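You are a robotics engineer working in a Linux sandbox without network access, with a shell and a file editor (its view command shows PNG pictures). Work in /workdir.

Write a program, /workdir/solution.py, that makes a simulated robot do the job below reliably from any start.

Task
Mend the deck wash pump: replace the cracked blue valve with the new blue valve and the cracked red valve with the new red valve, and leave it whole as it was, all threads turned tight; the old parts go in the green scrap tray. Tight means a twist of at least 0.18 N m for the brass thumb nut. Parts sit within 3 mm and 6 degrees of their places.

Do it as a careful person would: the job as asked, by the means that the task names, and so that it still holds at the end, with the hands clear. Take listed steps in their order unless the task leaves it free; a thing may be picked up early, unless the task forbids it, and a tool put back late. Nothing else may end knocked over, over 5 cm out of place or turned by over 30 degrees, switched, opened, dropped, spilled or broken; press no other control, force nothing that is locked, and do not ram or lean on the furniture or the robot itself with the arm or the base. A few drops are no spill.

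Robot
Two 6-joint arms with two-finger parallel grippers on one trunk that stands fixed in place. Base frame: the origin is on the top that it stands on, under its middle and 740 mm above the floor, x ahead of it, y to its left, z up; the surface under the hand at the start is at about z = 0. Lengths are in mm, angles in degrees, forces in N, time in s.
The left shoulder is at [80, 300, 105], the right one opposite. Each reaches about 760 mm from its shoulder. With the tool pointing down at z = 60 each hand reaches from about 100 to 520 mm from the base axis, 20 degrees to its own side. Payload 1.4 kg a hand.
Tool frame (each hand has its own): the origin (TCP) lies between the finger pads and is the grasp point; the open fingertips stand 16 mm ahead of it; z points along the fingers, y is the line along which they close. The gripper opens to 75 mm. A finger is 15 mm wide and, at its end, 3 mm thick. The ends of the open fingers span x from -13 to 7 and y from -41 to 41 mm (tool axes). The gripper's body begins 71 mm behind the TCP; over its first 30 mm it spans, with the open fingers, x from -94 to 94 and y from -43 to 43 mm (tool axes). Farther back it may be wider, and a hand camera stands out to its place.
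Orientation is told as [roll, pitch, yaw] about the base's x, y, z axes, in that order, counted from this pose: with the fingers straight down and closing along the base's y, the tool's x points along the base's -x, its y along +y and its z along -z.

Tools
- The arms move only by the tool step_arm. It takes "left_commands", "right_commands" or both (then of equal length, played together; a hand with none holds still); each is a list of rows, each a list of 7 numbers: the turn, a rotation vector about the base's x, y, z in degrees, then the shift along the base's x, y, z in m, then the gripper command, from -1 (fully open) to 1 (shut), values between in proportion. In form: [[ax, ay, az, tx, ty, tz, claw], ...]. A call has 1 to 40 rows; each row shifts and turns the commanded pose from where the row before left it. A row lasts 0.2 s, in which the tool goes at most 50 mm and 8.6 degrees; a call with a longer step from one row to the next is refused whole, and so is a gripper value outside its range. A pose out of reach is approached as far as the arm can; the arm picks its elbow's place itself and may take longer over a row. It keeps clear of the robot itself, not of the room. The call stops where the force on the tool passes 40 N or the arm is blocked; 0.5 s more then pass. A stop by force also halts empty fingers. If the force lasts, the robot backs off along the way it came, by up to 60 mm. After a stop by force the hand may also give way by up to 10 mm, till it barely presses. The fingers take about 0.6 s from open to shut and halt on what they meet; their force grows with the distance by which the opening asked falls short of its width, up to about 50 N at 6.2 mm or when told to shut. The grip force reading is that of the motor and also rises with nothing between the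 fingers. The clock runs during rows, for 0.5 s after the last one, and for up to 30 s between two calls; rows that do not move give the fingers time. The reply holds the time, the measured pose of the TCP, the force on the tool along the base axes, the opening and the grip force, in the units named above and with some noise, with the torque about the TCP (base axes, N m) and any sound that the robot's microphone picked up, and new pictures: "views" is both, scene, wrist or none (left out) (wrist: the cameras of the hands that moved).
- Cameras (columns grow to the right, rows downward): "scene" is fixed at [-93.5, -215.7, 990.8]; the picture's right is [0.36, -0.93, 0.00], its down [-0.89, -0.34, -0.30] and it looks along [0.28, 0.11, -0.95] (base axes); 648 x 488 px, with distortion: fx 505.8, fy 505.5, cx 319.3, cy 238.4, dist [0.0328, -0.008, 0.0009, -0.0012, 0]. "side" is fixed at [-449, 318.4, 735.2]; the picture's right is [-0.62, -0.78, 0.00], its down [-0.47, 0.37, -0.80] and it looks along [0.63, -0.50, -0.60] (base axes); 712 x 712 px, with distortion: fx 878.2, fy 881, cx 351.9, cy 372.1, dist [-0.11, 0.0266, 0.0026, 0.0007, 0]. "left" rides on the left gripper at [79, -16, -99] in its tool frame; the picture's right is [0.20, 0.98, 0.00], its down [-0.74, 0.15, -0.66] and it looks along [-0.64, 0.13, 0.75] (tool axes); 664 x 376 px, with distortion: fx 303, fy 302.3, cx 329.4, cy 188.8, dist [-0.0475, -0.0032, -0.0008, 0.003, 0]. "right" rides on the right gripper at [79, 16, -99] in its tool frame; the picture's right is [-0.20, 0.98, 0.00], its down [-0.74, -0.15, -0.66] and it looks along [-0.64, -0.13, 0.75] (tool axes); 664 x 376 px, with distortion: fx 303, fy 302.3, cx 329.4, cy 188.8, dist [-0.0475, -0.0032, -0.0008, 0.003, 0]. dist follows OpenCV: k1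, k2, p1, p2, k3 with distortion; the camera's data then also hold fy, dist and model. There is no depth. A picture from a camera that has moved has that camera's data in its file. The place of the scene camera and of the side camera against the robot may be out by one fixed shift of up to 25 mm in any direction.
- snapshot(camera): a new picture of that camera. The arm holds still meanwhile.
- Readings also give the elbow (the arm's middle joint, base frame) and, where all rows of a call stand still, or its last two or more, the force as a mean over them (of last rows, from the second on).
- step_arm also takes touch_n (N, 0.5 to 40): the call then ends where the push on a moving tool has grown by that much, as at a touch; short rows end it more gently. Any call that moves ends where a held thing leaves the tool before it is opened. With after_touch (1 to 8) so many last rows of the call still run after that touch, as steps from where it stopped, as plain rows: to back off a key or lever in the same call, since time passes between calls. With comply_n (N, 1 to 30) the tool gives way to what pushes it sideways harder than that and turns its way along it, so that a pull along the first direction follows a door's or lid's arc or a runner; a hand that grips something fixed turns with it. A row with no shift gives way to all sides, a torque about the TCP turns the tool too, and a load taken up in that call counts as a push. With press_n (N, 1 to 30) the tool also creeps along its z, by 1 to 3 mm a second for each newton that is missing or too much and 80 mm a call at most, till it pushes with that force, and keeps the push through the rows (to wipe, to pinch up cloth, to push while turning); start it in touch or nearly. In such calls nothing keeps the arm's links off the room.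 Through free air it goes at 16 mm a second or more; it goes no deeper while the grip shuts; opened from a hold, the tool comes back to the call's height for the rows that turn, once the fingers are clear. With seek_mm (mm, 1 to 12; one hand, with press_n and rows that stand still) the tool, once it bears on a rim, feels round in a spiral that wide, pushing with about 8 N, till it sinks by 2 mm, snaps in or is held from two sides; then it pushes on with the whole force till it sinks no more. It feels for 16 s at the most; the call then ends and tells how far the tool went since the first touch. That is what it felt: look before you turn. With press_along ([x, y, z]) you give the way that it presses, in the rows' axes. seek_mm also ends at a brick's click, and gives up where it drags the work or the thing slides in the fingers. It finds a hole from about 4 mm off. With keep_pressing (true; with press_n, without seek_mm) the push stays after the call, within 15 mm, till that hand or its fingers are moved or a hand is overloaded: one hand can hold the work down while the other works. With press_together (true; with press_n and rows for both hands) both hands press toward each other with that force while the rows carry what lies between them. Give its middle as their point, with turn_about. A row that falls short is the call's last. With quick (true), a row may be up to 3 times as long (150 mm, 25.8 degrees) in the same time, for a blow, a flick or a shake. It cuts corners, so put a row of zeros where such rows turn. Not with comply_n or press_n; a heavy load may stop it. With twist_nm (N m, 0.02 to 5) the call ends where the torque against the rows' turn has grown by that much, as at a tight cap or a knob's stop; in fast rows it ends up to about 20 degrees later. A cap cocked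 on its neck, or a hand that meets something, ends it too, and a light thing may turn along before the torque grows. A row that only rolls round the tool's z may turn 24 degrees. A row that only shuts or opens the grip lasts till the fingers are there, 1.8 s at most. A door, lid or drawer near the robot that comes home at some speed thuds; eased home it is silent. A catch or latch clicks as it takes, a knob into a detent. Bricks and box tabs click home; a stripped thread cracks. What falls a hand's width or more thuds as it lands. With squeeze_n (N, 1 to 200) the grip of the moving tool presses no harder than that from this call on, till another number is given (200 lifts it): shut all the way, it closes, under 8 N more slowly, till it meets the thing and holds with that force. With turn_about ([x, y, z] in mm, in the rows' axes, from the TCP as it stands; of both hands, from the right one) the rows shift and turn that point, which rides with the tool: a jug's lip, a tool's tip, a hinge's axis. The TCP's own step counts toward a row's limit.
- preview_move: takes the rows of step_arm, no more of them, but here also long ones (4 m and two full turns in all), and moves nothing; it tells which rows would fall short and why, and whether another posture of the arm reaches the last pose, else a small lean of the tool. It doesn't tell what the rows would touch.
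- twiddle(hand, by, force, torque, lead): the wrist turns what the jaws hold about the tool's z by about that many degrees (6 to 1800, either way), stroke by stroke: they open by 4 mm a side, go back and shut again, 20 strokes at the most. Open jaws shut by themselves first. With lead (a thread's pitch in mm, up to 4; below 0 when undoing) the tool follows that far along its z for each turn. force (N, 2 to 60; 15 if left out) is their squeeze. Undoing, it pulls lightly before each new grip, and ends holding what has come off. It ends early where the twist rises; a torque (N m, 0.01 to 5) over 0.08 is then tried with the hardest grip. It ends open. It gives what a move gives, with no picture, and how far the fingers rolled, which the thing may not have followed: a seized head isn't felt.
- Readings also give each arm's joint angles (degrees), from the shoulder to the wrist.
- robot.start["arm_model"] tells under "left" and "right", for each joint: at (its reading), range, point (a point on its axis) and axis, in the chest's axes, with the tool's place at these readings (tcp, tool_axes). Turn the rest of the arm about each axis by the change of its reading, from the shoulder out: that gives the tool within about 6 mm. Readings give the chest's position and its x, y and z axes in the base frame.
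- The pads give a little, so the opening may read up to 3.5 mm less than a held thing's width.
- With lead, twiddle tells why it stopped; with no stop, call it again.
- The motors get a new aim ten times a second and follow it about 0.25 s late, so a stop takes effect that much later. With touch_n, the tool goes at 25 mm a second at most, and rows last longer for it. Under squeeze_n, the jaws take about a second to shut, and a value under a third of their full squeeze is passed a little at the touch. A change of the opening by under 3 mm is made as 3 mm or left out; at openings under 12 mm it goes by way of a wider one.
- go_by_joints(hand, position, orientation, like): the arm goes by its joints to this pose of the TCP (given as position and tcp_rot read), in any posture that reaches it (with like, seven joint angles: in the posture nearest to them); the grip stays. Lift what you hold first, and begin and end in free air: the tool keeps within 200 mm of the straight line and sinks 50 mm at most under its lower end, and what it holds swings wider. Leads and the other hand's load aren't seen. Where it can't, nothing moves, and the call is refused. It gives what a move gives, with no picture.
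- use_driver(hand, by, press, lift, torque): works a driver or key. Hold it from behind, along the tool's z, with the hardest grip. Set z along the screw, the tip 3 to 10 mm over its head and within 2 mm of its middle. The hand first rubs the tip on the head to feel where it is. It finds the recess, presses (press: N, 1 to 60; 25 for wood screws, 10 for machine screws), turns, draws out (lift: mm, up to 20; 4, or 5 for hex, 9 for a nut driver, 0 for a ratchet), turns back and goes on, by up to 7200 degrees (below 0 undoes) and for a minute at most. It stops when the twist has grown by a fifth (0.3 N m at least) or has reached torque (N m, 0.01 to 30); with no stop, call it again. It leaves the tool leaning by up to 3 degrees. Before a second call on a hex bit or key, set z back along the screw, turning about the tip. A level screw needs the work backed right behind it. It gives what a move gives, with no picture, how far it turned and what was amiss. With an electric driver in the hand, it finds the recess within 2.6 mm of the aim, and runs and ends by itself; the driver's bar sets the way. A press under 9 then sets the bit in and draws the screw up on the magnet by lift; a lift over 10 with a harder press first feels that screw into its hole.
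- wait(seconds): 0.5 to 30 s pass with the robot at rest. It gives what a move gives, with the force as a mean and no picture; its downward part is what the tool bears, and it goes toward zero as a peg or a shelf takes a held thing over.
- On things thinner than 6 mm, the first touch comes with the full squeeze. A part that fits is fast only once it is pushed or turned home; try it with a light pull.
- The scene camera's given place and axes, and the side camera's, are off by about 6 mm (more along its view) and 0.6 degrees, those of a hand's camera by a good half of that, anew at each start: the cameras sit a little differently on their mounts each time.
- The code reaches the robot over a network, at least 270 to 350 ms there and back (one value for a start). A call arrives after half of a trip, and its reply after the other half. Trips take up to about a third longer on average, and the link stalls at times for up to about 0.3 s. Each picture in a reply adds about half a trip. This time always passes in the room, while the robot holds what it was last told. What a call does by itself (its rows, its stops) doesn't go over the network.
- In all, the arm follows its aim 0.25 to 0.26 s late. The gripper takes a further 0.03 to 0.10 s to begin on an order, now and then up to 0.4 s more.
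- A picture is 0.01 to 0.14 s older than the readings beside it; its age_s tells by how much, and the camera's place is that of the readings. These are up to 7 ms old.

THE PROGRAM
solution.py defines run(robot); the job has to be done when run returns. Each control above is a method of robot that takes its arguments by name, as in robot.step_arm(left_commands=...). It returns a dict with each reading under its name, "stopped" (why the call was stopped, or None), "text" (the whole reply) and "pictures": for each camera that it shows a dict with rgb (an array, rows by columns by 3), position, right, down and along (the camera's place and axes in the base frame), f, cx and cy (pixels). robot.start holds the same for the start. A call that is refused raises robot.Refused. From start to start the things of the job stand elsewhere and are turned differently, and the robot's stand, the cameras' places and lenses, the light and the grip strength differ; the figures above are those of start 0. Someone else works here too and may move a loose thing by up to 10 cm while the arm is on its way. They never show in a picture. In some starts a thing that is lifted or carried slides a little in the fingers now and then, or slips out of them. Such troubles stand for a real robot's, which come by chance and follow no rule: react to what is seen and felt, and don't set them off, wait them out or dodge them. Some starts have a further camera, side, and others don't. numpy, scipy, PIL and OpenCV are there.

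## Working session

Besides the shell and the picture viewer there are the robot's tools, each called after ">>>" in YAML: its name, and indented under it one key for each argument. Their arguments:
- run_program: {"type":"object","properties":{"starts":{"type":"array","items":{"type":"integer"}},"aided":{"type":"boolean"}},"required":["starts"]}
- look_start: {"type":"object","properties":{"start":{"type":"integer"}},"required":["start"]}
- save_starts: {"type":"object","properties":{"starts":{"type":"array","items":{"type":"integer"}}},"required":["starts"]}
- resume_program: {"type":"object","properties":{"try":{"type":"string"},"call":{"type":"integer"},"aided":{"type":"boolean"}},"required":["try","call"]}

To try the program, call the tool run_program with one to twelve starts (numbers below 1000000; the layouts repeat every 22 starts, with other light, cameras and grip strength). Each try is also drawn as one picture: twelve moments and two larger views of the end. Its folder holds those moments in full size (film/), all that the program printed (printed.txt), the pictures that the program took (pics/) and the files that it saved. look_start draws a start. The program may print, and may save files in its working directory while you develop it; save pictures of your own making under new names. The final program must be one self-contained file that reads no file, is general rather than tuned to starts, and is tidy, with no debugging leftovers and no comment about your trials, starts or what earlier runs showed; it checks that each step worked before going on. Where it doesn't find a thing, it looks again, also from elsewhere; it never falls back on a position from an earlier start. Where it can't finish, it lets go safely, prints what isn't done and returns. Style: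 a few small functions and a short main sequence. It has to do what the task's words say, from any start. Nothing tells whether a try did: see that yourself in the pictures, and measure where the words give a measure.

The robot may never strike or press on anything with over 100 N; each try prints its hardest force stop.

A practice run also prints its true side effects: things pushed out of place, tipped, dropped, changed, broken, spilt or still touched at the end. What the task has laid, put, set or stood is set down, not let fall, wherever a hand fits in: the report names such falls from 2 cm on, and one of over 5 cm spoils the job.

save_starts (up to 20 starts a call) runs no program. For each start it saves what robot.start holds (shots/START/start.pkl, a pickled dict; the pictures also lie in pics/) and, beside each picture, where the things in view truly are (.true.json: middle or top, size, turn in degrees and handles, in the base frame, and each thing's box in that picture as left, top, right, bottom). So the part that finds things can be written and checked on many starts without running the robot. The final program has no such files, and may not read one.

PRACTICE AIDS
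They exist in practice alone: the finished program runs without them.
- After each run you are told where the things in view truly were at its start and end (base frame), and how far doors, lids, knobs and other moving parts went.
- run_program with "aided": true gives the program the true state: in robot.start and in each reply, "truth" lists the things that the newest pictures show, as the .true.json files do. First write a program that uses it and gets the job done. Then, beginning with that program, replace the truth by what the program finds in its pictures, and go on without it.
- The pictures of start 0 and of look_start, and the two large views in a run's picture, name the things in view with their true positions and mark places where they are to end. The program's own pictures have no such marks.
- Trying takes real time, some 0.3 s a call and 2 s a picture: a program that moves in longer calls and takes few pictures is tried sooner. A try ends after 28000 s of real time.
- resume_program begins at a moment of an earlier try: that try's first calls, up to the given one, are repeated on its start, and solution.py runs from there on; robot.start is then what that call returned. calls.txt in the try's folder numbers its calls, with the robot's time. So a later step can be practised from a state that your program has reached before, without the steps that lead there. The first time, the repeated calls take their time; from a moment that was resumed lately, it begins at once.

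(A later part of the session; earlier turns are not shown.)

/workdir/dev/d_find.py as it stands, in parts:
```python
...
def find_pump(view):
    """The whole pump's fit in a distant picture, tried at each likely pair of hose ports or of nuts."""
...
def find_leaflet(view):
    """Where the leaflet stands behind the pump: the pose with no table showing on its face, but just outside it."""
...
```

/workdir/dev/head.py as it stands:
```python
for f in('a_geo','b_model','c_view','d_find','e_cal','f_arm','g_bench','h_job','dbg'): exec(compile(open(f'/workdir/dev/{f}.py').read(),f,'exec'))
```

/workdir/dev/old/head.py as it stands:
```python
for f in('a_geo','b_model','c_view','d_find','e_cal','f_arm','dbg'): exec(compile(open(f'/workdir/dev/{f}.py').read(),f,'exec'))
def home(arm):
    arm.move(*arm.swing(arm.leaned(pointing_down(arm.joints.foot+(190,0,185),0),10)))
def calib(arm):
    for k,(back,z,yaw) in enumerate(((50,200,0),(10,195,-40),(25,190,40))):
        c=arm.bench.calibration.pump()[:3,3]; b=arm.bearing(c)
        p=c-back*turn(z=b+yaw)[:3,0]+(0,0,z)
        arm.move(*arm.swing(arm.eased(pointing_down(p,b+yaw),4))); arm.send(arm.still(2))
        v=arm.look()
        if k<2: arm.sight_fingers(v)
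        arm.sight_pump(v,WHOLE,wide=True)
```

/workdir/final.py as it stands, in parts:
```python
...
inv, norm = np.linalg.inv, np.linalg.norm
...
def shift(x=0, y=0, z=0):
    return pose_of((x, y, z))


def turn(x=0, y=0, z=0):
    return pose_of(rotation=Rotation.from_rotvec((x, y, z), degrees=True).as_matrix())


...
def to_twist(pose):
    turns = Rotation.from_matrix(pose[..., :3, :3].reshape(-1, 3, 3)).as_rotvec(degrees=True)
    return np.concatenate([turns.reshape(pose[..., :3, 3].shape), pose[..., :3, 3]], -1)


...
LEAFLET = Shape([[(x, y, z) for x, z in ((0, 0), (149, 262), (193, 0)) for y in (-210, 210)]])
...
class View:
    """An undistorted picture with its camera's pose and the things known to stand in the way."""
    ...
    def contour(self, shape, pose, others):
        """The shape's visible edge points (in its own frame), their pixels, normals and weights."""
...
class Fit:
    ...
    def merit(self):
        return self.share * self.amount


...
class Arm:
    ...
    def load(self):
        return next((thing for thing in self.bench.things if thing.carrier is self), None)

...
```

>>> run_program:
  starts: [156,157,158,159,160,161,162,163,164,165,166,167]

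```text
start 156: the program ran to its end; ended at 1205 s after 578 calls; force stops 0; side effects: none; picture: runs/039_start156/film.png
truly, at the start (base frame, mm): deck wash pump middle [165.0, -8.0, 65.0], turned -108.0 degrees; new blue valve middle [6.0, -152.0, 13.0], turned -59.0 degrees; new red valve middle [94.0, -155.0, 13.0], turned -72.0 degrees; black pump head middle [168.0, -9.0, 120.0], turned -108.0 degrees; brass thumb nut middle [185.0, 46.0, 130.0], turned -108.0 degrees; brass thumb nut middle [150.0, -64.0, 130.0], turned -108.0 degrees; green scrap tray top [181.0, -183.0, 4.0], turned 90.0 degrees; green scrap tray middle [181.0, -183.0, 13.0], turned -90.0 degrees; pump leaflet middle [402.0, -96.0, 133.0], turned -78.0 degrees; brown plug middle [292.0, -523.0, 7.0], turned 0.0 degrees; purple plug middle [206.0, -523.0, 7.0], turned 0.0 degrees; orange plug middle [249.0, -547.0, 7.0], turned 0.0 degrees; grey plug middle [163.0, -547.0, 7.0], turned 0.0 degrees
truly, at the end (base frame, mm): deck wash pump middle [166.0, -8.0, 65.0], turned -109.0 degrees; new blue valve middle [176.0, 13.0, 102.0], turned -7.0 degrees; new red valve middle [161.0, -31.0, 102.0], turned -167.0 degrees; black pump head middle [168.0, -8.0, 120.0], turned -109.0 degrees; brass thumb nut middle [188.0, 46.0, 130.0], turned -74.0 degrees; brass thumb nut middle [150.0, -64.0, 130.0], turned 26.0 degrees; cracked blue valve middle [187.0, -159.0, 17.0], turned -165.0 degrees; cracked red valve middle [184.0, -203.0, 17.0], turned -90.0 degrees; green scrap tray top [181.0, -183.0, 4.0], turned 90.0 degrees; green scrap tray middle [181.0, -183.0, 13.0], turned -90.0 degrees; pump leaflet middle [414.0, -109.0, 133.0], turned -79.0 degrees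; purple plug middle [206.0, -523.0, 7.0], turned 0.0 degrees; brown plug middle [292.0, -523.0, 7.0], turned 0.0 degrees; orange plug middle [249.0, -547.0, 7.0], turned 0.0 degrees; grey plug middle [163.0, -547.0, 7.0], turned 0.0 degrees
The pump is mended and the cracked valves are in the scrap tray.

start 157: the program ran to its end; ended at 1160 s after 544 calls; force stops 0; side effects: none; picture: runs/039_start157/film.png
truly, at the start (base frame, mm): deck wash pump middle [145.0, -24.0, 65.0], turned -103.0 degrees; new blue valve middle [30.0, -169.0, 13.0], turned -84.0 degrees; new red valve middle [125.0, -158.0, 13.0], turned -57.0 degrees; black pump head middle [148.0, -24.0, 120.0], turned -103.0 degrees; brass thumb nut middle [160.0, 32.0, 130.0], turned -103.0 degrees; brass thumb nut middle [135.0, -81.0, 130.0], turned -103.0 degrees; green scrap tray top [233.0, -264.0, 4.0], turned 107.0 degrees; green scrap tray middle [233.0, -264.0, 13.0], turned -73.0 degrees; pump leaflet middle [475.0, -155.0, 133.0], turned -86.0 degrees; brown plug middle [342.0, -523.0, 7.0], turned 0.0 degrees; purple plug middle [256.0, -523.0, 7.0], turned 0.0 degrees; orange plug middle [299.0, -547.0, 7.0], turned 0.0 degrees; grey plug middle [213.0, -547.0, 7.0], turned 0.0 degrees
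truly, at the end (base frame, mm): deck wash pump middle [145.0, -24.0, 65.0], turned -103.0 degrees; new blue valve middle [153.0, -2.0, 102.0], turned 72.0 degrees; black pump head middle [147.0, -24.0, 120.0], turned -103.0 degrees; brass thumb nut middle [161.0, 32.0, 130.0], turned 19.0 degrees; brass thumb nut middle [135.0, -81.0, 130.0], turned 61.0 degrees; cracked blue valve middle [228.0, -237.0, 17.0], turned -104.0 degrees; cracked red valve middle [238.0, -285.0, 17.0], turned 105.0 degrees; green scrap tray top [233.0, -264.0, 4.0], turned 107.0 degrees; green scrap tray middle [233.0, -264.0, 13.0], turned -73.0 degrees; purple plug middle [256.0, -523.0, 7.0], turned 0.0 degrees; pump leaflet middle [475.0, -155.0, 133.0], turned -86.0 degrees; grey plug middle [213.0, -547.0, 7.0], turned 0.0 degrees; brown plug middle [342.0, -523.0, 7.0], turned 0.0 degrees; orange plug middle [299.0, -547.0, 7.0], turned 0.0 degrees
The pump is mended and the cracked valves are in the scrap tray.

start 158: the program ran to its end; ended at 1062 s after 505 calls; force stops 0; side effects: none; picture: runs/039_start158/film.png
truly, at the start (base frame, mm): deck wash pump middle [168.0, -39.0, 65.0], turned -84.0 degrees; new blue valve middle [176.0, -230.0, 13.0], turned -76.0 degrees; new red valve middle [127.0, -169.0, 13.0], turned -83.0 degrees; black pump head middle [170.0, -39.0, 120.0], turned -84.0 degrees; brass thumb nut middle [165.0, 19.0, 130.0], turned -84.0 degrees; brass thumb nut middle [176.0, -96.0, 130.0], turned -84.0 degrees; green scrap tray top [296.0, -231.0, 4.0], turned 86.0 degrees; green scrap tray middle [296.0, -231.0, 13.0], turned -94.0 degrees; brown plug middle [342.0, -523.0, 7.0], turned 0.0 degrees; purple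 plug middle [256.0, -523.0, 7.0], turned 0.0 degrees; orange plug middle [299.0, -547.0, 7.0], turned 0.0 degrees; pump leaflet middle [501.0, -89.0, 133.0], turned -99.0 degrees
truly, at the end (base frame, mm): deck wash pump middle [166.0, -40.0, 65.0], turned -87.0 degrees; new blue valve middle [167.0, -17.0, 102.0], turned 33.0 degrees; new red valve middle [170.0, -63.0, 102.0], turned 88.0 degrees; black pump head middle [169.0, -39.0, 120.0], turned -87.0 degrees; brass thumb nut middle [165.0, 18.0, 130.0], turned 39.0 degrees; brass thumb nut middle [172.0, -98.0, 130.0], turned 57.0 degrees; cracked blue valve middle [303.0, -211.0, 17.0], turned -180.0 degrees; cracked red valve middle [297.0, -255.0, 17.0], turned -179.0 degrees; green scrap tray top [296.0, -231.0, 4.0], turned 86.0 degrees; green scrap tray middle [296.0, -231.0, 13.0], turned -94.0 degrees; purple plug middle [256.0, -523.0, 7.0], turned 0.0 degrees; grey plug middle [213.0, -547.0, 7.0], turned 0.0 degrees; brown plug middle [342.0, -523.0, 7.0], turned 0.0 degrees; orange plug middle [299.0, -547.0, 7.0], turned 0.0 degrees; pump leaflet middle [501.0, -89.0, 133.0], turned -99.0 degrees
The pump is mended and the cracked valves are in the scrap tray.

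start 159: the program ran to its end; ended at 1177 s after 539 calls; force stops 0; side effects: none; picture: runs/039_start159/film.png
truly, at the start (base frame, mm): deck wash pump middle [159.0, 18.0, 65.0], turned -108.0 degrees; new blue valve middle [51.0, -96.0, 13.0], turned -57.0 degrees; new red valve middle [100.0, -109.0, 13.0], turned -71.0 degrees; black pump head middle [161.0, 17.0, 120.0], turned -108.0 degrees; brass thumb nut middle [179.0, 72.0, 130.0], turned -108.0 degrees; brass thumb nut middle [143.0, -38.0, 130.0], turned -108.0 degrees; green scrap tray top [227.0, -192.0, 4.0], turned 86.0 degrees; green scrap tray middle [227.0, -192.0, 13.0], turned -94.0 degrees; brown plug middle [342.0, -523.0, 7.0], turned 0.0 degrees; pump leaflet middle [446.0, 58.0, 133.0], turned -87.0 degrees; purple plug middle [256.0, -523.0, 7.0], turned 0.0 degrees; orange plug middle [299.0, -547.0, 7.0], turned 0.0 degrees; grey plug middle [213.0, -547.0, 7.0], turned 0.0 degrees
truly, at the end (base frame, mm): deck wash pump middle [159.0, 18.0, 65.0], turned -108.0 degrees; new blue valve middle [168.0, 39.0, 102.0], turned 75.0 degrees; black pump head middle [161.0, 18.0, 120.0], turned -108.0 degrees; brass thumb nut middle [179.0, 73.0, 130.0], turned 27.0 degrees; brass thumb nut middle [143.0, -38.0, 130.0], turned 31.0 degrees; cracked blue valve middle [237.0, -171.0, 17.0], turned -180.0 degrees; cracked red valve middle [226.0, -209.0, 17.0], turned -89.0 degrees; green scrap tray top [227.0, -192.0, 4.0], turned 86.0 degrees; green scrap tray middle [227.0, -192.0, 13.0], turned -94.0 degrees; purple plug middle [256.0, -523.0, 7.0], turned 0.0 degrees; grey plug middle [213.0, -547.0, 7.0], turned 0.0 degrees; brown plug middle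 [342.0, -523.0, 7.0], turned 0.0 degrees; orange plug middle [299.0, -547.0, 7.0], turned 0.0 degrees; pump leaflet middle [446.0, 58.0, 133.0], turned -87.0 degrees
The pump is mended and the cracked valves are in the scrap tray.

start 160: the program ran to its end; ended at 1186 s after 545 calls; force stops 0; side effects: none; picture: runs/039_start160/film.png
truly, at the start (base frame, mm): deck wash pump middle [166.0, -16.0, 65.0], turned -96.0 degrees; new blue valve middle [-92.0, -104.0, 13.0], turned -97.0 degrees; new red valve middle [76.0, -133.0, 13.0], turned -97.0 degrees; black pump head middle [168.0, -17.0, 120.0], turned -96.0 degrees; brass thumb nut middle [174.0, 41.0, 130.0], turned -96.0 degrees; brass thumb nut middle [162.0, -74.0, 130.0], turned -96.0 degrees; green scrap tray top [166.0, -237.0, 4.0], turned 91.0 degrees; green scrap tray middle [166.0, -237.0, 13.0], turned -89.0 degrees; brown plug middle [292.0, -523.0, 7.0], turned 0.0 degrees; pump leaflet middle [405.0, -58.0, 133.0], turned -81.0 degrees; purple plug middle [206.0, -523.0, 7.0], turned 0.0 degrees; orange plug middle [249.0, -547.0, 7.0], turned 0.0 degrees; grey plug middle [163.0, -547.0, 7.0], turned 0.0 degrees
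truly, at the end (base frame, mm): deck wash pump middle [164.0, -17.0, 65.0], turned -97.0 degrees; new blue valve middle [170.0, 5.0, 102.0], turned -105.0 degrees; new red valve middle [163.0, -40.0, 102.0], turned -150.0 degrees; black pump head middle [167.0, -18.0, 120.0], turned -97.0 degrees; brass thumb nut middle [174.0, 40.0, 130.0], turned 46.0 degrees; brass thumb nut middle [160.0, -75.0, 130.0], turned 63.0 degrees; cracked blue valve middle [166.0, -209.0, 17.0], turned -89.0 degrees; cracked red valve middle [168.0, -268.0, 17.0], turned 105.0 degrees; green scrap tray top [166.0, -237.0, 4.0], turned 91.0 degrees; green scrap tray middle [166.0, -237.0, 13.0], turned -89.0 degrees; purple plug middle [206.0, -523.0, 7.0], turned 0.0 degrees; brown plug middle [292.0, -523.0, 7.0], turned 0.0 degrees; orange plug middle [249.0, -547.0, 7.0], turned 0.0 degrees; grey plug middle [163.0, -547.0, 7.0], turned 0.0 degrees; pump leaflet middle [405.0, -58.0, 133.0], turned -81.0 degrees
The pump is mended and the cracked valves are in the scrap tray.

start 161: the program ran to its end; ended at 1062 s after 482 calls; force stops 0; side effects: none; picture: runs/039_start161/film.png
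truly, at the start (base frame, mm): deck wash pump middle [159.0, -32.0, 65.0], turned -96.0 degrees; new blue valve middle [10.0, -167.0, 13.0], turned -105.0 degrees; new red valve middle [95.0, -164.0, 13.0], turned -67.0 degrees; black pump head middle [162.0, -32.0, 120.0], turned -96.0 degrees; brass thumb nut middle [168.0, 26.0, 130.0], turned -96.0 degrees; brass thumb nut middle [156.0, -90.0, 130.0], turned -96.0 degrees; green scrap tray top [217.0, -227.0, 4.0], turned 70.0 degrees; green scrap tray middle [217.0, -227.0, 13.0], turned -110.0 degrees; brown plug middle [342.0, -523.0, 7.0], turned 0.0 degrees; purple plug middle [256.0, -523.0, 7.0], turned 0.0 degrees; orange plug middle [299.0, -547.0, 7.0], turned 0.0 degrees; pump leaflet middle [445.0, -44.0, 133.0], turned -87.0 degrees; grey plug middle [213.0, -547.0, 7.0], turned 0.0 degrees
truly, at the end (base frame, mm): deck wash pump middle [158.0, -32.0, 65.0], turned -97.0 degrees; new blue valve middle [163.0, -10.0, 102.0], turned 39.0 degrees; new red valve middle [157.0, -55.0, 102.0], turned -109.0 degrees; black pump head middle [160.0, -32.0, 120.0], turned -97.0 degrees; brass thumb nut middle [168.0, 25.0, 130.0], turned 40.0 degrees; brass thumb nut middle [153.0, -90.0, 130.0], turned 54.0 degrees; cracked blue valve middle [213.0, -242.0, 17.0], turned -106.0 degrees; cracked red valve middle [227.0, -201.0, 17.0], turned -105.0 degrees; green scrap tray top [217.0, -227.0, 4.0], turned 70.0 degrees; green scrap tray middle [217.0, -227.0, 13.0], turned -110.0 degrees; purple plug middle [256.0, -523.0, 7.0], turned 0.0 degrees; grey plug middle [213.0, -547.0, 7.0], turned 0.0 degrees; brown plug middle [342.0, -523.0, 7.0], turned 0.0 degrees; orange plug middle [299.0, -547.0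, 7.0], turned 0.0 degrees; pump leaflet middle [445.0, -44.0, 133.0], turned -87.0 degrees
The pump is mended and the cracked valves are in the scrap tray.

start 162: the program ran to its end; ended at 1090 s after 499 calls; force stops 0; side effects: none; picture: runs/039_start162/film.png
truly, at the start (base frame, mm): deck wash pump middle [186.0, -39.0, 65.0], turned -67.0 degrees; new blue valve middle [61.0, -87.0, 13.0], turned -63.0 degrees; new red valve middle [99.0, -190.0, 13.0], turned -87.0 degrees; black pump head middle [189.0, -38.0, 120.0], turned -67.0 degrees; brass thumb nut middle [166.0, 16.0, 130.0], turned -67.0 degrees; brass thumb nut middle [212.0, -91.0, 130.0], turned -67.0 degrees; green scrap tray top [250.0, -219.0, 4.0], turned 102.0 degrees; green scrap tray middle [250.0, -219.0, 13.0], turned -78.0 degrees; brown plug middle [342.0, -523.0, 7.0], turned 0.0 degrees; purple plug middle [256.0, -523.0, 7.0], turned 0.0 degrees; pump leaflet middle [452.0, 35.0, 133.0], turned -88.0 degrees; grey plug middle [213.0, -547.0, 7.0], turned 0.0 degrees
truly, at the end (base frame, mm): deck wash pump middle [187.0, -37.0, 65.0], turned -67.0 degrees; new blue valve middle [180.0, -14.0, 102.0], turned 111.0 degrees; new red valve middle [198.0, -57.0, 102.0], turned 0.0 degrees; black pump head middle [189.0, -36.0, 120.0], turned -68.0 degrees; brass thumb nut middle [167.0, 18.0, 130.0], turned 86.0 degrees; brass thumb nut middle [212.0, -89.0, 130.0], turned 99.0 degrees; cracked blue valve middle [250.0, -194.0, 17.0], turned -150.0 degrees; cracked red valve middle [257.0, -242.0, 17.0], turned -165.0 degrees; green scrap tray top [250.0, -219.0, 4.0], turned 102.0 degrees; green scrap tray middle [250.0, -219.0, 13.0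], turned -78.0 degrees; purple plug middle [256.0, -523.0, 7.0], turned 0.0 degrees; grey plug middle [213.0, -547.0, 7.0], turned 0.0 degrees; brown plug middle [342.0, -523.0, 7.0], turned 0.0 degrees; orange plug middle [299.0, -547.0, 7.0], turned 0.0 degrees; pump leaflet middle [452.0, 35.0, 133.0], turned -88.0 degrees
The pump is mended and the cracked valves are in the scrap tray.

start 163: the program ran to its end; ended at 1044 s after 486 calls; force stops 0; side effects: none; picture: runs/039_start163/film.png
truly, at the start (base frame, mm): deck wash pump middle [162.0, -13.0, 65.0], turned -93.0 degrees; new blue valve middle [6.0, -154.0, 13.0], turned -103.0 degrees; new red valve middle [118.0, -123.0, 13.0], turned -70.0 degrees; black pump head middle [165.0, -13.0, 120.0], turned -93.0 degrees; brass thumb nut middle [167.0, 45.0, 130.0], turned -93.0 degrees; brass thumb nut middle [162.0, -71.0, 130.0], turned -93.0 degrees; green scrap tray top [217.0, -203.0, 4.0], turned 108.0 degrees; green scrap tray middle [217.0, -203.0, 13.0], turned -72.0 degrees; pump leaflet middle [455.0, 53.0, 133.0], turned -95.0 degrees; grey plug middle [163.0, -547.0, 7.0], turned 0.0 degrees
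truly, at the end (base frame, mm): deck wash pump middle [164.0, -12.0, 65.0], turned -94.0 degrees; new blue valve middle [168.0, 11.0, 102.0], turned -163.0 degrees; new red valve middle [164.0, -35.0, 102.0], turned 28.0 degrees; black pump head middle [167.0, -12.0, 120.0], turned -94.0 degrees; brass thumb nut middle [171.0, 46.0, 130.0], turned 46.0 degrees; brass thumb nut middle [162.0, -70.0, 130.0], turned 82.0 degrees; cracked blue valve middle [214.0, -181.0, 17.0], turned -150.0 degrees; cracked red valve middle [226.0, -226.0, 17.0], turned 165.0 degrees; green scrap tray top [217.0, -203.0, 4.0], turned 108.0 degrees; green scrap tray middle [217.0, -203.0, 13.0], turned -72.0 degrees; purple plug middle [206.0, -523.0, 7.0], turned 0.0 degrees; brown plug middle [292.0, -523.0, 7.0], turned 0.0 degrees; orange plug middle [249.0, -547.0, 7.0], turned 0.0 degrees; grey plug middle [163.0, -547.0, 7.0], turned 0.0 degrees; pump leaflet middle [455.0, 53.0, 133.0], turned -95.0 degrees
The pump is mended and the cracked valves are in the scrap tray.

start 164: the program ran to its end; ended at 1335 s after 621 calls; force stops 0; side effects: none; picture: runs/039_start164/film.png
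truly, at the start (base frame, mm): deck wash pump middle [176.0, 17.0, 65.0], turned -123.0 degrees; new blue valve middle [-5.0, -163.0, 13.0], turned -90.0 degrees; new red valve middle [69.0, -124.0, 13.0], turned -57.0 degrees; black pump head middle [178.0, 15.0, 120.0], turned -123.0 degrees; brass thumb nut middle [210.0, 64.0, 130.0], turned -123.0 degrees; brass thumb nut middle [146.0, -33.0, 130.0], turned -123.0 degrees; green scrap tray top [254.0, -235.0, 4.0], turned 93.0 degrees; green scrap tray middle [254.0, -235.0, 13.0], turned -87.0 degrees; pump leaflet middle [454.0, -143.0, 133.0], turned -100.0 degrees; brown plug middle [342.0, -523.0, 7.0], turned 0.0 degrees; purple plug middle [256.0, -523.0, 7.0], turned 0.0 degrees; orange plug middle [299.0, -547.0, 7.0], turned 0.0 degrees; grey plug middle [213.0, -547.0, 7.0], turned 0.0 degrees
truly, at the end (base frame, mm): deck wash pump middle [176.0, 16.0, 65.0], turned -123.0 degrees; new blue valve middle [191.0, 34.0, 102.0], turned -78.0 degrees; new red valve middle [166.0, -3.0, 102.0], turned -1.0 degrees; black pump head middle [178.0, 15.0, 120.0], turned -123.0 degrees; brass thumb nut middle [210.0, 63.0, 130.0], turned 14.0 degrees; brass thumb nut middle [146.0, -33.0, 130.0], turned 27.0 degrees; cracked blue valve middle [257.0, -212.0, 17.0], turned -165.0 degrees; cracked red valve middle [261.0, -258.0, 17.0], turned -179.0 degrees; green scrap tray top [254.0, -235.0, 4.0], turned 93.0 degrees; green scrap tray middle [254.0, -235.0, 13.0], turned -87.0 degrees; purple plug middle [256.0, -523.0, 7.0], turned 0.0 degrees; pump leaflet middle [454.0, -143.0, 133.0], turned -100.0 degrees; grey plug middle [213.0, -547.0, 7.0], turned 0.0 degrees; brown plug middle [342.0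, -523.0, 7.0], turned 0.0 degrees; orange plug middle [299.0, -547.0, 7.0], turned 0.0 degrees
The pump is mended and the cracked valves are in the scrap tray.

start 165: the program ran to its end; ended at 1201 s after 549 calls; force stops 0; side effects: none; picture: runs/039_start165/film.png
truly, at the start (base frame, mm): deck wash pump middle [156.0, -46.0, 65.0], turned -103.0 degrees; new blue valve middle [49.0, -79.0, 13.0], turned -100.0 degrees; new red valve middle [87.0, -175.0, 13.0], turned -128.0 degrees; black pump head middle [158.0, -47.0, 120.0], turned -103.0 degrees; brass thumb nut middle [171.0, 10.0, 130.0], turned -103.0 degrees; brass thumb nut middle [146.0, -103.0, 130.0], turned -103.0 degrees; green scrap tray top [221.0, -246.0, 4.0], turned 77.0 degrees; green scrap tray middle [221.0, -246.0, 13.0], turned -103.0 degrees; brown plug middle [342.0, -523.0, 7.0], turned 0.0 degrees; purple plug middle [256.0, -523.0, 7.0], turned 0.0 degrees; orange plug middle [299.0, -547.0, 7.0], turned 0.0 degrees; pump leaflet middle [503.0, 7.0, 133.0], turned -98.0 degrees; grey plug middle [213.0, -547.0, 7.0], turned 0.0 degrees
truly, at the end (base frame, mm): deck wash pump middle [156.0, -47.0, 65.0], turned -104.0 degrees; new blue valve middle [163.0, -25.0, 102.0], turned 4.0 degrees; new red valve middle [152.0, -69.0, 102.0], turned 90.0 degrees; black pump head middle [158.0, -47.0, 120.0], turned -104.0 degrees; brass thumb nut middle [172.0, 9.0, 130.0], turned 38.0 degrees; brass thumb nut middle [144.0, -103.0, 130.0], turned -180.0 degrees; cracked blue valve middle [229.0, -220.0, 17.0], turned -104.0 degrees; cracked red valve middle [217.0, -263.0, 17.0], turned -104.0 degrees; green scrap tray top [221.0, -246.0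, 4.0], turned 77.0 degrees; green scrap tray middle [221.0, -246.0, 13.0], turned -103.0 degrees; purple plug middle [256.0, -523.0, 7.0], turned 0.0 degrees; grey plug middle [213.0, -547.0, 7.0], turned 0.0 degrees; brown plug middle [342.0, -523.0, 7.0], turned 0.0 degrees; orange plug middle [299.0, -547.0, 7.0], turned 0.0 degrees; pump leaflet middle [503.0, 7.0, 133.0], turned -98.0 degrees
The pump is mended and the cracked valves are in the scrap tray.

start 166: the program ran to its end; ended at 1102 s after 520 calls; force stops 0; side effects: none; picture: runs/039_start166/film.png
truly, at the start (base frame, mm): deck wash pump middle [154.0, -37.0, 65.0], turned -85.0 degrees; new blue valve middle [-1.0, -150.0, 13.0], turned -121.0 degrees; new red valve middle [75.0, -167.0, 13.0], turned -63.0 degrees; black pump head middle [157.0, -37.0, 120.0], turned -85.0 degrees; brass thumb nut middle [152.0, 21.0, 130.0], turned -85.0 degrees; brass thumb nut middle [162.0, -95.0, 130.0], turned -85.0 degrees; green scrap tray top [177.0, -218.0, 4.0], turned 92.0 degrees; pump leaflet middle [377.0, 48.0, 133.0], turned -84.0 degrees; green scrap tray middle [177.0, -218.0, 13.0], turned -88.0 degrees; brown plug middle [292.0, -523.0, 7.0], turned 0.0 degrees; orange plug middle [249.0, -547.0, 7.0], turned 0.0 degrees; purple plug middle [206.0, -523.0, 7.0], turned 0.0 degrees; grey plug middle [163.0, -547.0, 7.0], turned 0.0 degrees
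truly, at the end (base frame, mm): deck wash pump middle [154.0, -38.0, 65.0], turned -87.0 degrees; new blue valve middle [155.0, -15.0, 102.0], turned 152.0 degrees; new red valve middle [158.0, -61.0, 102.0], turned -92.0 degrees; black pump head middle [157.0, -37.0, 120.0], turned -87.0 degrees; brass thumb nut middle [154.0, 20.0, 130.0], turned 71.0 degrees; brass thumb nut middle [160.0, -96.0, 130.0], turned 68.0 degrees; cracked blue valve middle [183.0, -198.0, 17.0], turned -180.0 degrees; cracked red valve middle [180.0, -233.0, 17.0], turned -90.0 degrees; green scrap tray top [177.0, -218.0, 4.0], turned 92.0 degrees; green scrap tray middle [177.0, -218.0, 13.0], turned -88.0 degrees; purple plug middle [206.0, -523.0, 7.0], turned 0.0 degrees; brown plug middle [292.0, -523.0, 7.0], turned 0.0 degrees; orange plug middle [249.0, -547.0, 7.0], turned 0.0 degrees; grey plug middle [163.0, -547.0, 7.0], turned 0.0 degrees; pump leaflet middle [377.0, 48.0, 133.0], turned -84.0 degrees
The pump is mended and the cracked valves are in the scrap tray.

start 167: the program ran to its end; ended at 1183 s after 528 calls; force stops 0; side effects: none; picture: runs/039_start167/film.png
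truly, at the start (base frame, mm): deck wash pump middle [163.0, -40.0, 65.0], turned -110.0 degrees; new blue valve middle [49.0, -168.0, 13.0], turned -68.0 degrees; new red valve middle [40.0, -70.0, 13.0], turned -122.0 degrees; black pump head middle [165.0, -41.0, 120.0], turned -110.0 degrees; brass thumb nut middle [186.0, 13.0, 130.0], turned -110.0 degrees; brass thumb nut middle [145.0, -95.0, 130.0], turned -110.0 degrees; green scrap tray top [217.0, -242.0, 4.0], turned 84.0 degrees; green scrap tray middle [217.0, -242.0, 13.0], turned -96.0 degrees; brown plug middle [342.0, -523.0, 7.0], turned 0.0 degrees; purple plug middle [256.0, -523.0, 7.0], turned 0.0 degrees; orange plug middle [299.0, -547.0, 7.0], turned 0.0 degrees; pump leaflet middle [449.0, -40.0, 133.0], turned -97.0 degrees
truly, at the end (base frame, mm): deck wash pump middle [164.0, -39.0, 65.0], turned -111.0 degrees; new blue valve middle [174.0, -19.0, 102.0], turned 148.0 degrees; new red valve middle [157.0, -62.0, 102.0], turned -38.0 degrees; black pump head middle [166.0, -40.0, 120.0], turned -111.0 degrees; brass thumb nut middle [187.0, 14.0, 130.0], turned 47.0 degrees; brass thumb nut middle [145.0, -95.0, 130.0], turned 34.0 degrees; cracked blue valve middle [222.0, -223.0, 17.0], turned 165.0 degrees; cracked red valve middle [217.0, -262.0, 17.0], turned -104.0 degrees; green scrap tray top [217.0, -242.0, 4.0], turned 84.0 degrees; green scrap tray middle [217.0, -242.0, 13.0], turned -96.0 degrees; purple plug middle [256.0, -523.0, 7.0], turned 0.0 degrees; grey plug middle [213.0, -547.0, 7.0], turned 0.0 degrees; brown plug middle [342.0, -523.0, 7.0], turned 0.0 degrees; orange plug middle [299.0, -547.0, 7.0], turned 0.0 degrees; pump leaflet middle [449.0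, -40.0, 133.0], turned -97.0 degrees
The pump is mended and the cracked valves are in the scrap tray.
```

View /workdir/runs/039_start156/film.png

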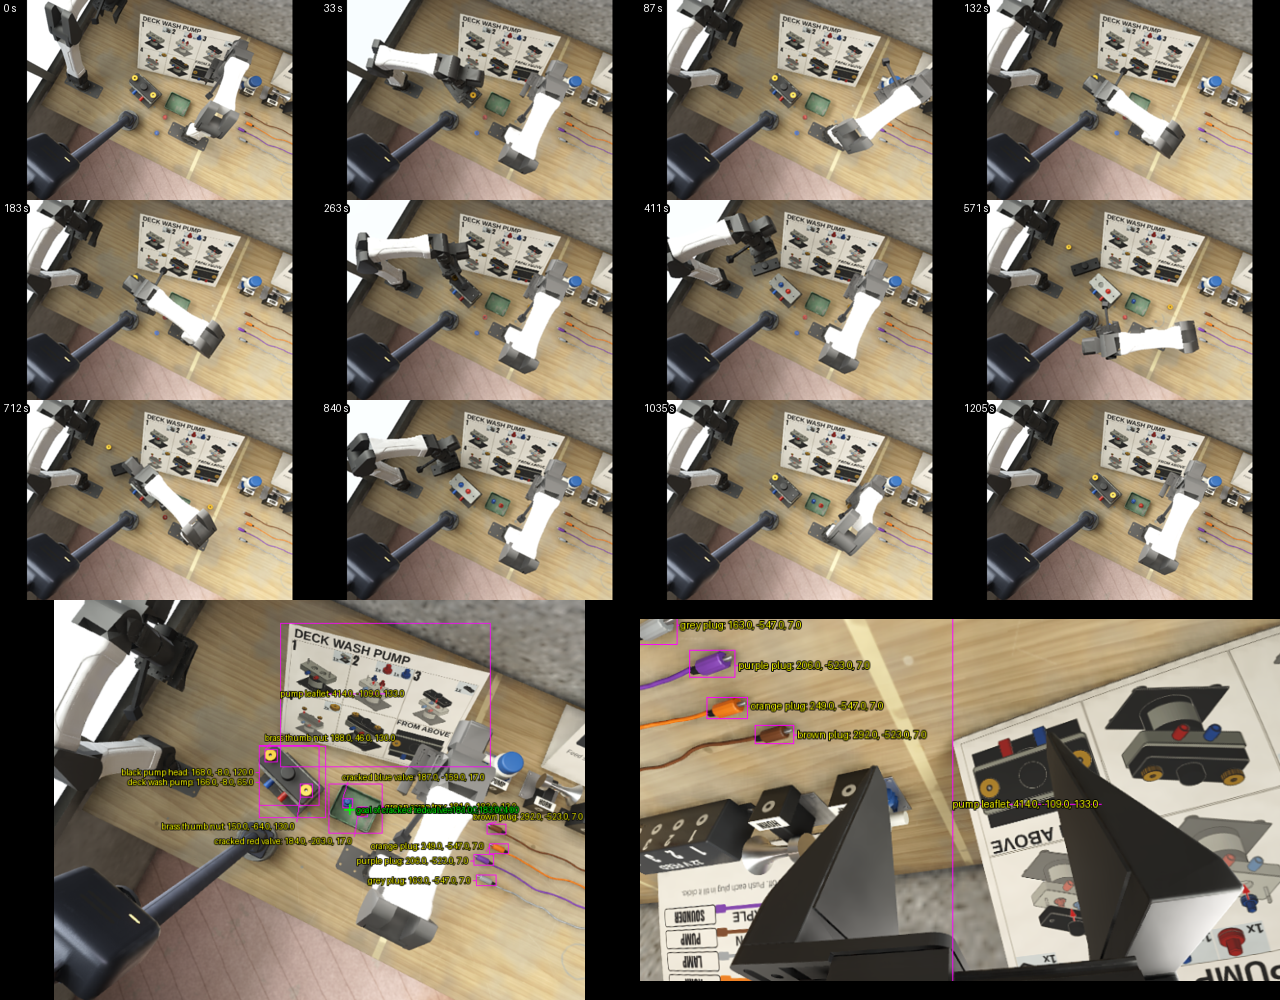

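```bash
cd /workdir; ls runs/039_start156; head -c 1200 runs/039_start156/calls.txt; echo; ls runs/039_start156/pics | head -8; for d in runs/039_*; do echo $d $(grep -c -i 'left the tool' $d/calls.txt) $(grep -c -i thud $d/calls.txt); done
```

```text
calls.txt
film
film.png
pics
printed.txt
solution.py
1 1.3 s step_arm
2 2.7 s step_arm
3 3.4 s preview_move
4 5.4 s step_arm
5 6.8 s step_arm
6 8.1 s step_arm
7 9.5 s step_arm
8 9.9 s preview_move
9 13.1 s step_arm
10 14.5 s step_arm
11 15.3 s preview_move
12 16.6 s step_arm
13 17.0 s preview_move
14 18.4 s step_arm
15 18.7 s snapshot
16 19.1 s snapshot
17 22.3 s preview_move
18 25.9 s step_arm
19 26.2 s snapshot
20 30.9 s preview_move
21 33.1 s step_arm
22 33.4 s snapshot
23 37.0 s preview_move
24 41.0 s step_arm
25 41.2 s snapshot
26 42.2 s preview_move
27 45.9 s step_arm
28 46.3 s preview_move
29 49.7 s step_arm
30 50.0 s snapshot
31 53.8 s preview_move
32 56.0 s step_arm
33 56.3 s snapshot
34 60.2 s preview_move
35 64.2 s step_arm
36 64.4 s snapshot
37 65.3 s preview_move
38 71.4 s step_arm
39 72.4 s step_arm
40 72.7 s snapshot
41 74.0 s preview_move
42 77.7 s step_arm
43 78.0 s snapshot
44 81.0 s step_arm
45 81.3 s snapshot
46 82.6 s preview_move
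47 87.2 s step_arm
48 87.5 s snapshot
49 88.1 s preview_move
50 92.5 s step_arm
51 93.7 s step_arm
52 94.9 s step_arm
53 95.2 s snapshot
54 97.1 s step_arm
55 98.3 s step_arm
56 98.5 s snapshot
57 100.6 s step_arm
58 101.8 s step_arm
59 103.0 s step_arm
60 107.2 s step_arm
61 111.2 s st
000_left.json
000_left.png
000_right.json
000_right.png
000_scene.json
000_scene.png
000_side.json
000_side.png
runs/039_start156 0 0
runs/039_start157 0 0
runs/039_start158 0 0
runs/039_start159 0 0
runs/039_start160 0 0
runs/039_start161 0 0
runs/039_start162 0 0
runs/039_start163 0 0
runs/039_start164 0 0
runs/039_start165 0 0
runs/039_start166 0 0
runs/039_start167 0 0
```

```bash
cd /workdir; ls runs/039_start156/film; python - <<'E'
import cv2,glob,numpy as np
f=sorted(glob.glob('runs/039_start156/film/*.png')); im=[cv2.imread(x) for x in f]; print(im[0].shape)
# patch on leaflet title
for k,i in enumerate(im):
    t=im[0][45:75,330:420]; r=cv2.matchTemplate(i,t,cv2.TM_CCOEFF_NORMED); print(f[k][-12:],np.unravel_index(r.argmax(),r.shape),round(float(r.max()),2))
cv2.imwrite('view/m.png',np.vstack([np.hstack(im[5:7]),np.hstack(im[7:9])]))
E
cat runs/039_start156/pics/000_scene.json | head -c 400; ls runs/039_start156/pics | wc -l
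```

```text
00_0s.png
01_33s.png
02_87s.png
03_132s.png
04_183s.png
05_263s.png
06_411s.png
07_571s.png
08_712s.png
09_840s.png
10_1035s.png
11_1205s.png
(400, 640, 3)
lm/00_0s.png (np.int64(45), np.int64(330)) 1.0
m/01_33s.png (np.int64(45), np.int64(330)) 0.98
m/02_87s.png (np.int64(45), np.int64(330)) 0.98
/03_132s.png (np.int64(45), np.int64(330)) 0.98
/04_183s.png (np.int64(45), np.int64(330)) 0.98
/05_263s.png (np.int64(45), np.int64(330)) 0.97
/06_411s.png (np.int64(43), np.int64(338)) 0.92
/07_571s.png (np.int64(43), np.int64(338)) 0.92
/08_712s.png (np.int64(43), np.int64(338)) 0.92
/09_840s.png (np.int64(43), np.int64(338)) 0.92
10_1035s.png (np.int64(43), np.int64(338)) 0.92
11_1205s.png (np.int64(43), np.int64(338)) 0.92
{"position": [-7.1, -163.9, 1009.4], "right": [0.431, -0.9024, 0.0], "down": [-0.8871, -0.4237, -0.1832], "along": [0.1653, 0.079, -0.9831], "f": 483.3, "cx": 319.3, "cy": 238.4, "fy": 483.0, "dist": [0.0328, -0.008, 0.0009, -0.0012, 0], "model": "radial", "age_s": 0.041}210
```

View /workdir/view/m.png

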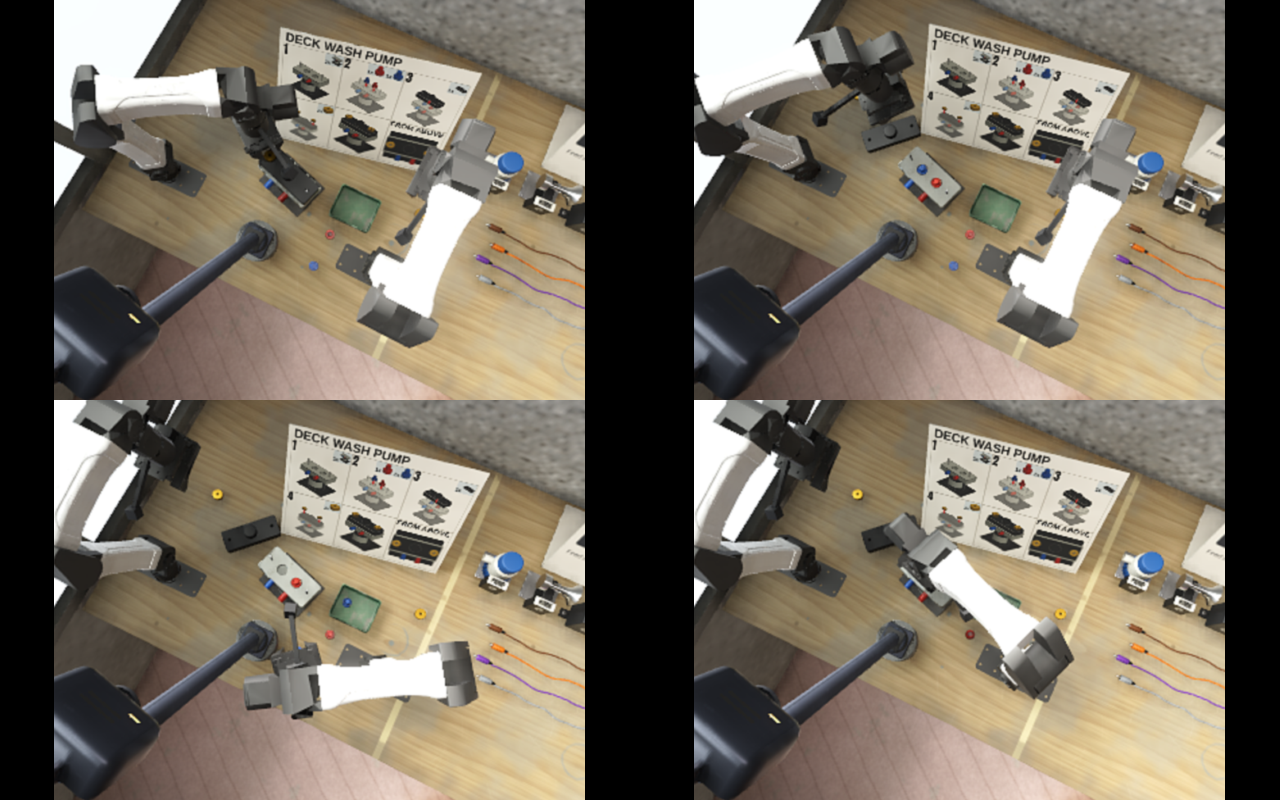

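```bash
cd /workdir; ls dev/t_*; ls runs/039_start156/pics | sed -n '9,20p;48,100p' | grep png | tr '\n' ' '; awk '$2>255 && $2<420' runs/039_start156/calls.txt | tr '\n' ';'; cat dev/t_leaf*.py | head -40
```

```text
dev/t_121.py
dev/t_121b.py
dev/t_body.py
dev/t_bound.py
dev/t_cal.py
dev/t_carve.py
dev/t_carve2.py
dev/t_carve3.py
dev/t_carve4.py
dev/t_carve5.py
dev/t_carve6.py
dev/t_case.py
dev/t_cmd.py
dev/t_cover.py
dev/t_cramp.py
dev/t_disc.py
dev/t_disc2.py
dev/t_fit.py
dev/t_gap.py
dev/t_gauge.py
dev/t_gauge2.py
dev/t_gauge3.py
dev/t_gauge4.py
dev/t_head2.py
dev/t_held.py
dev/t_held2.py
dev/t_hue.py
dev/t_leaf.py
dev/t_level.py
dev/t_level2.py
dev/t_load.py
dev/t_mask.py
dev/t_one.py
dev/t_parts.py
dev/t_plan.py
dev/t_plate.py
dev/t_pole.py
dev/t_pool.py
dev/t_prev.py
dev/t_prev10.py
dev/t_prev2.py
dev/t_prev3.py
dev/t_prev4.py
dev/t_prev5.py
dev/t_prev6.py
dev/t_prev7.py
dev/t_prev8.py
dev/t_prev9.py
dev/t_route.py
dev/t_scene.py
dev/t_shape.py
dev/t_smoke.py
dev/t_tilt.py
dev/t_track.py
dev/t_two.py
dev/t_valve.py
dev/t_wide.py
dev/t_x.py
dev/t_zoom.py
018_scene.png 019_side.png 023_left.png 027_left.png 031_left.png 037_right.png 137_left.png 141_left.png 174_left.png 179_left.png 183_left.png 187_left.png 190_left.png 193_left.png 201_left.png 204_left.png 210_left.png 214_left.png 221_left.png 225_left.png 236_right.png 242_right.png 248_right.png 252_right.png 258_right.png 262_right.png 269_right.png 273_right.png 278_right.png 281_right.png 284_right.png 290_right.png 293_right.png 118 255.4 s step_arm;119 259.4 s step_arm;120 263.4 s step_arm;121 267.5 s step_arm;122 271.3 s step_arm;123 275.1 s step_arm;124 278.9 s step_arm;125 282.9 s step_arm;126 287.2 s step_arm;127 291.2 s step_arm;128 295.1 s step_arm;129 299.0 s step_arm;130 302.8 s step_arm;131 304.1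 s step_arm;132 308.2 s step_arm;133 312.0 s step_arm;134 313.4 s step_arm;135 317.4 s step_arm;136 321.5 s step_arm;137 322.9 s step_arm;138 324.3 s step_arm;139 325.7 s step_arm;140 326.0 s snapshot;141 328.8 s preview_move;142 333.0 s step_arm;143 337.0 s step_arm;144 337.3 s snapshot;145 341.9 s step_arm;146 343.1 s step_arm;147 344.7 s step_arm;148 345.0 s snapshot;149 348.9 s step_arm;150 350.2 s step_arm;151 350.6 s snapshot;152 351.7 s preview_move;153 354.1 s step_arm;154 354.4 s snapshot;155 355.1 s preview_move;156 358.8 s step_arm;157 359.1 s snapshot;158 361.0 s step_arm;159 362.5 s preview_move;160 366.1 s step_arm;161 367.3 s step_arm;162 368.5 s step_arm;163 369.6 s step_arm;164 369.9 s snapshot;165 371.0 s preview_move;166 373.0 s step_arm;167 373.2 s snapshot;168 374.1 s preview_move;169 375.3 s step_arm;170 376.5 s step_arm;171 377.7 s step_arm;172 380.3 s step_arm;173 380.6 s snapshot;174 382.4 s step_arm;175 383.6 s step_arm;176 385.3 s step_arm;177 385.6 s snapshot;178 388.4 s preview_move;179 391.0 s step_arm;180 396.1 s step_arm;181 397.4 s step_arm;182 398.6 s step_arm;183 398.8 s snapshot;184 403.1 s step_arm;185 404.3 s step_arm;186 405.9 s step_arm;187 406.1 s snapshot;188 410.7 s step_arm;189 411.1 s preview_move;190 413.5 s step_arm;191 415.4 s step_arm;import os,sys,glob,json; os.makedirs('/tmp/off',exist_ok=True); os.chdir('/tmp/off'); exec(open('/workdir/dev/head.py').read())
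out=[]
for s in range(int(sys.argv[1]),int(sys.argv[2])):
    st=pickle.load(open(f'/workdir/shots/{s}/start.pkl','rb')); TH={}
    for f in glob.glob(f'/workdir/shots/{s}/pics/*.true.json'):
        for t in json.load(open(f))['things']:
            if 'centre' in t: TH[t['name']]=shift(*t['centre'][:2])@turn(z=t['yaw'])
    L=TH['pump leaflet']@turn(z=90)@shift(-96); line=f'{s:2d}'
    for c in ('scene','side'):
        if c in st['pictures']:
            v=View(st['pictures'][c]); f=find_leaflet(v); e=to_twist(inv(L)@f)[[2,3,4]]; line+=f' {c[:2]}{e.round().astype(int)}'
    print(line,end=' |' if s%3<2 else '\n')
```

```bash
cd /workdir; cat > dev/t_156.py <<'E'
import os,sys,glob,json; os.makedirs('/tmp/off',exist_ok=True); os.chdir('/tmp/off'); exec(open('/workdir/dev/head.py').read())
def pic(p):
    d=json.load(open(p+'.json')); d['rgb']=cv2.imread(p+'.png')[...,::-1]; return d
R='/workdir/runs/039_start156/pics/'
L=shift(402,-96)@turn(z=-78+90)@shift(-96); P=shift(165,-8)
for n in ('018_scene','019_side'):
    v=View(pic(R+n)); fit=find_pump(v); f=find_leaflet(v); print(n,fit.merit(),to_twist(fit.pose).round(),to_twist(f).round(),to_twist(inv(L)@f).round())
print(to_twist(L))
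ims=[]
for n in ('141','174','179','183','187','190','193','201','204','210','214','221','225'):
    d=pic(R+n+'_left'); v=View(d); im=v.rgb.copy(); print(n,np.round(d['position']),np.round(d['along'],2))
    for u,w in v.contour(LEAFLET,L,[])[1]: cv2.circle(im,(int(u),int(w)),1,(0,255,0),-1)
    cv2.putText(im,n,(10,30),0,1,(255,0,0),2); ims.append(cv2.resize(im,None,fx=.7,fy=.7))
cv2.imwrite('/workdir/view/m.png',np.vstack([np.hstack(ims[k:k+3]) for k in (0,3,6,9)])[...,::-1])
E
python dev/t_156.py
```

```text
018_scene 117.29850731473076 [  -0.   -1. -108.  160.  -15.   -0.] [   0.    0.    0.  330. -190.    0.] [  0.   0. -12.   6. -77.   0.]
019_side 7.987389193328134 [  -0.   -0.  -81.  321. -254.    0.] [   0.    0.    9.  290. -115.    0.] [  0.   0.  -3. -18.   5.   0.]
[   0.      0.     12.    308.1  -115.96    0.  ]
141 [268.  71. 254.] [-0.65 -0.17 -0.74]
174 [163. -27. 274.] [ 0.22  0.6  -0.77]
179 [223. 262. 153.] [ 0.63  0.11 -0.76]
183 [225. 263. 144.] [ 0.63  0.12 -0.76]
187 [224. 264. 223.] [ 0.64  0.11 -0.76]
190 [115. 147. 291.] [ 0.7   0.25 -0.66]
193 [170. 364. 280.] [ 0.6  -0.51 -0.62]
201 [182.  96. 263.] [-0.09 -0.79 -0.6 ]
204 [181.  97. 245.] [-0.09 -0.79 -0.6 ]
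210 [182.  98. 226.] [-0.09 -0.8  -0.6 ]
214 [182.  96. 263.] [-0.09 -0.8  -0.6 ]
221 [153. 205. 155.] [ 0.66 -0.43 -0.62]
225 [156. 203. 145.] [ 0.67 -0.43 -0.6 ]
```

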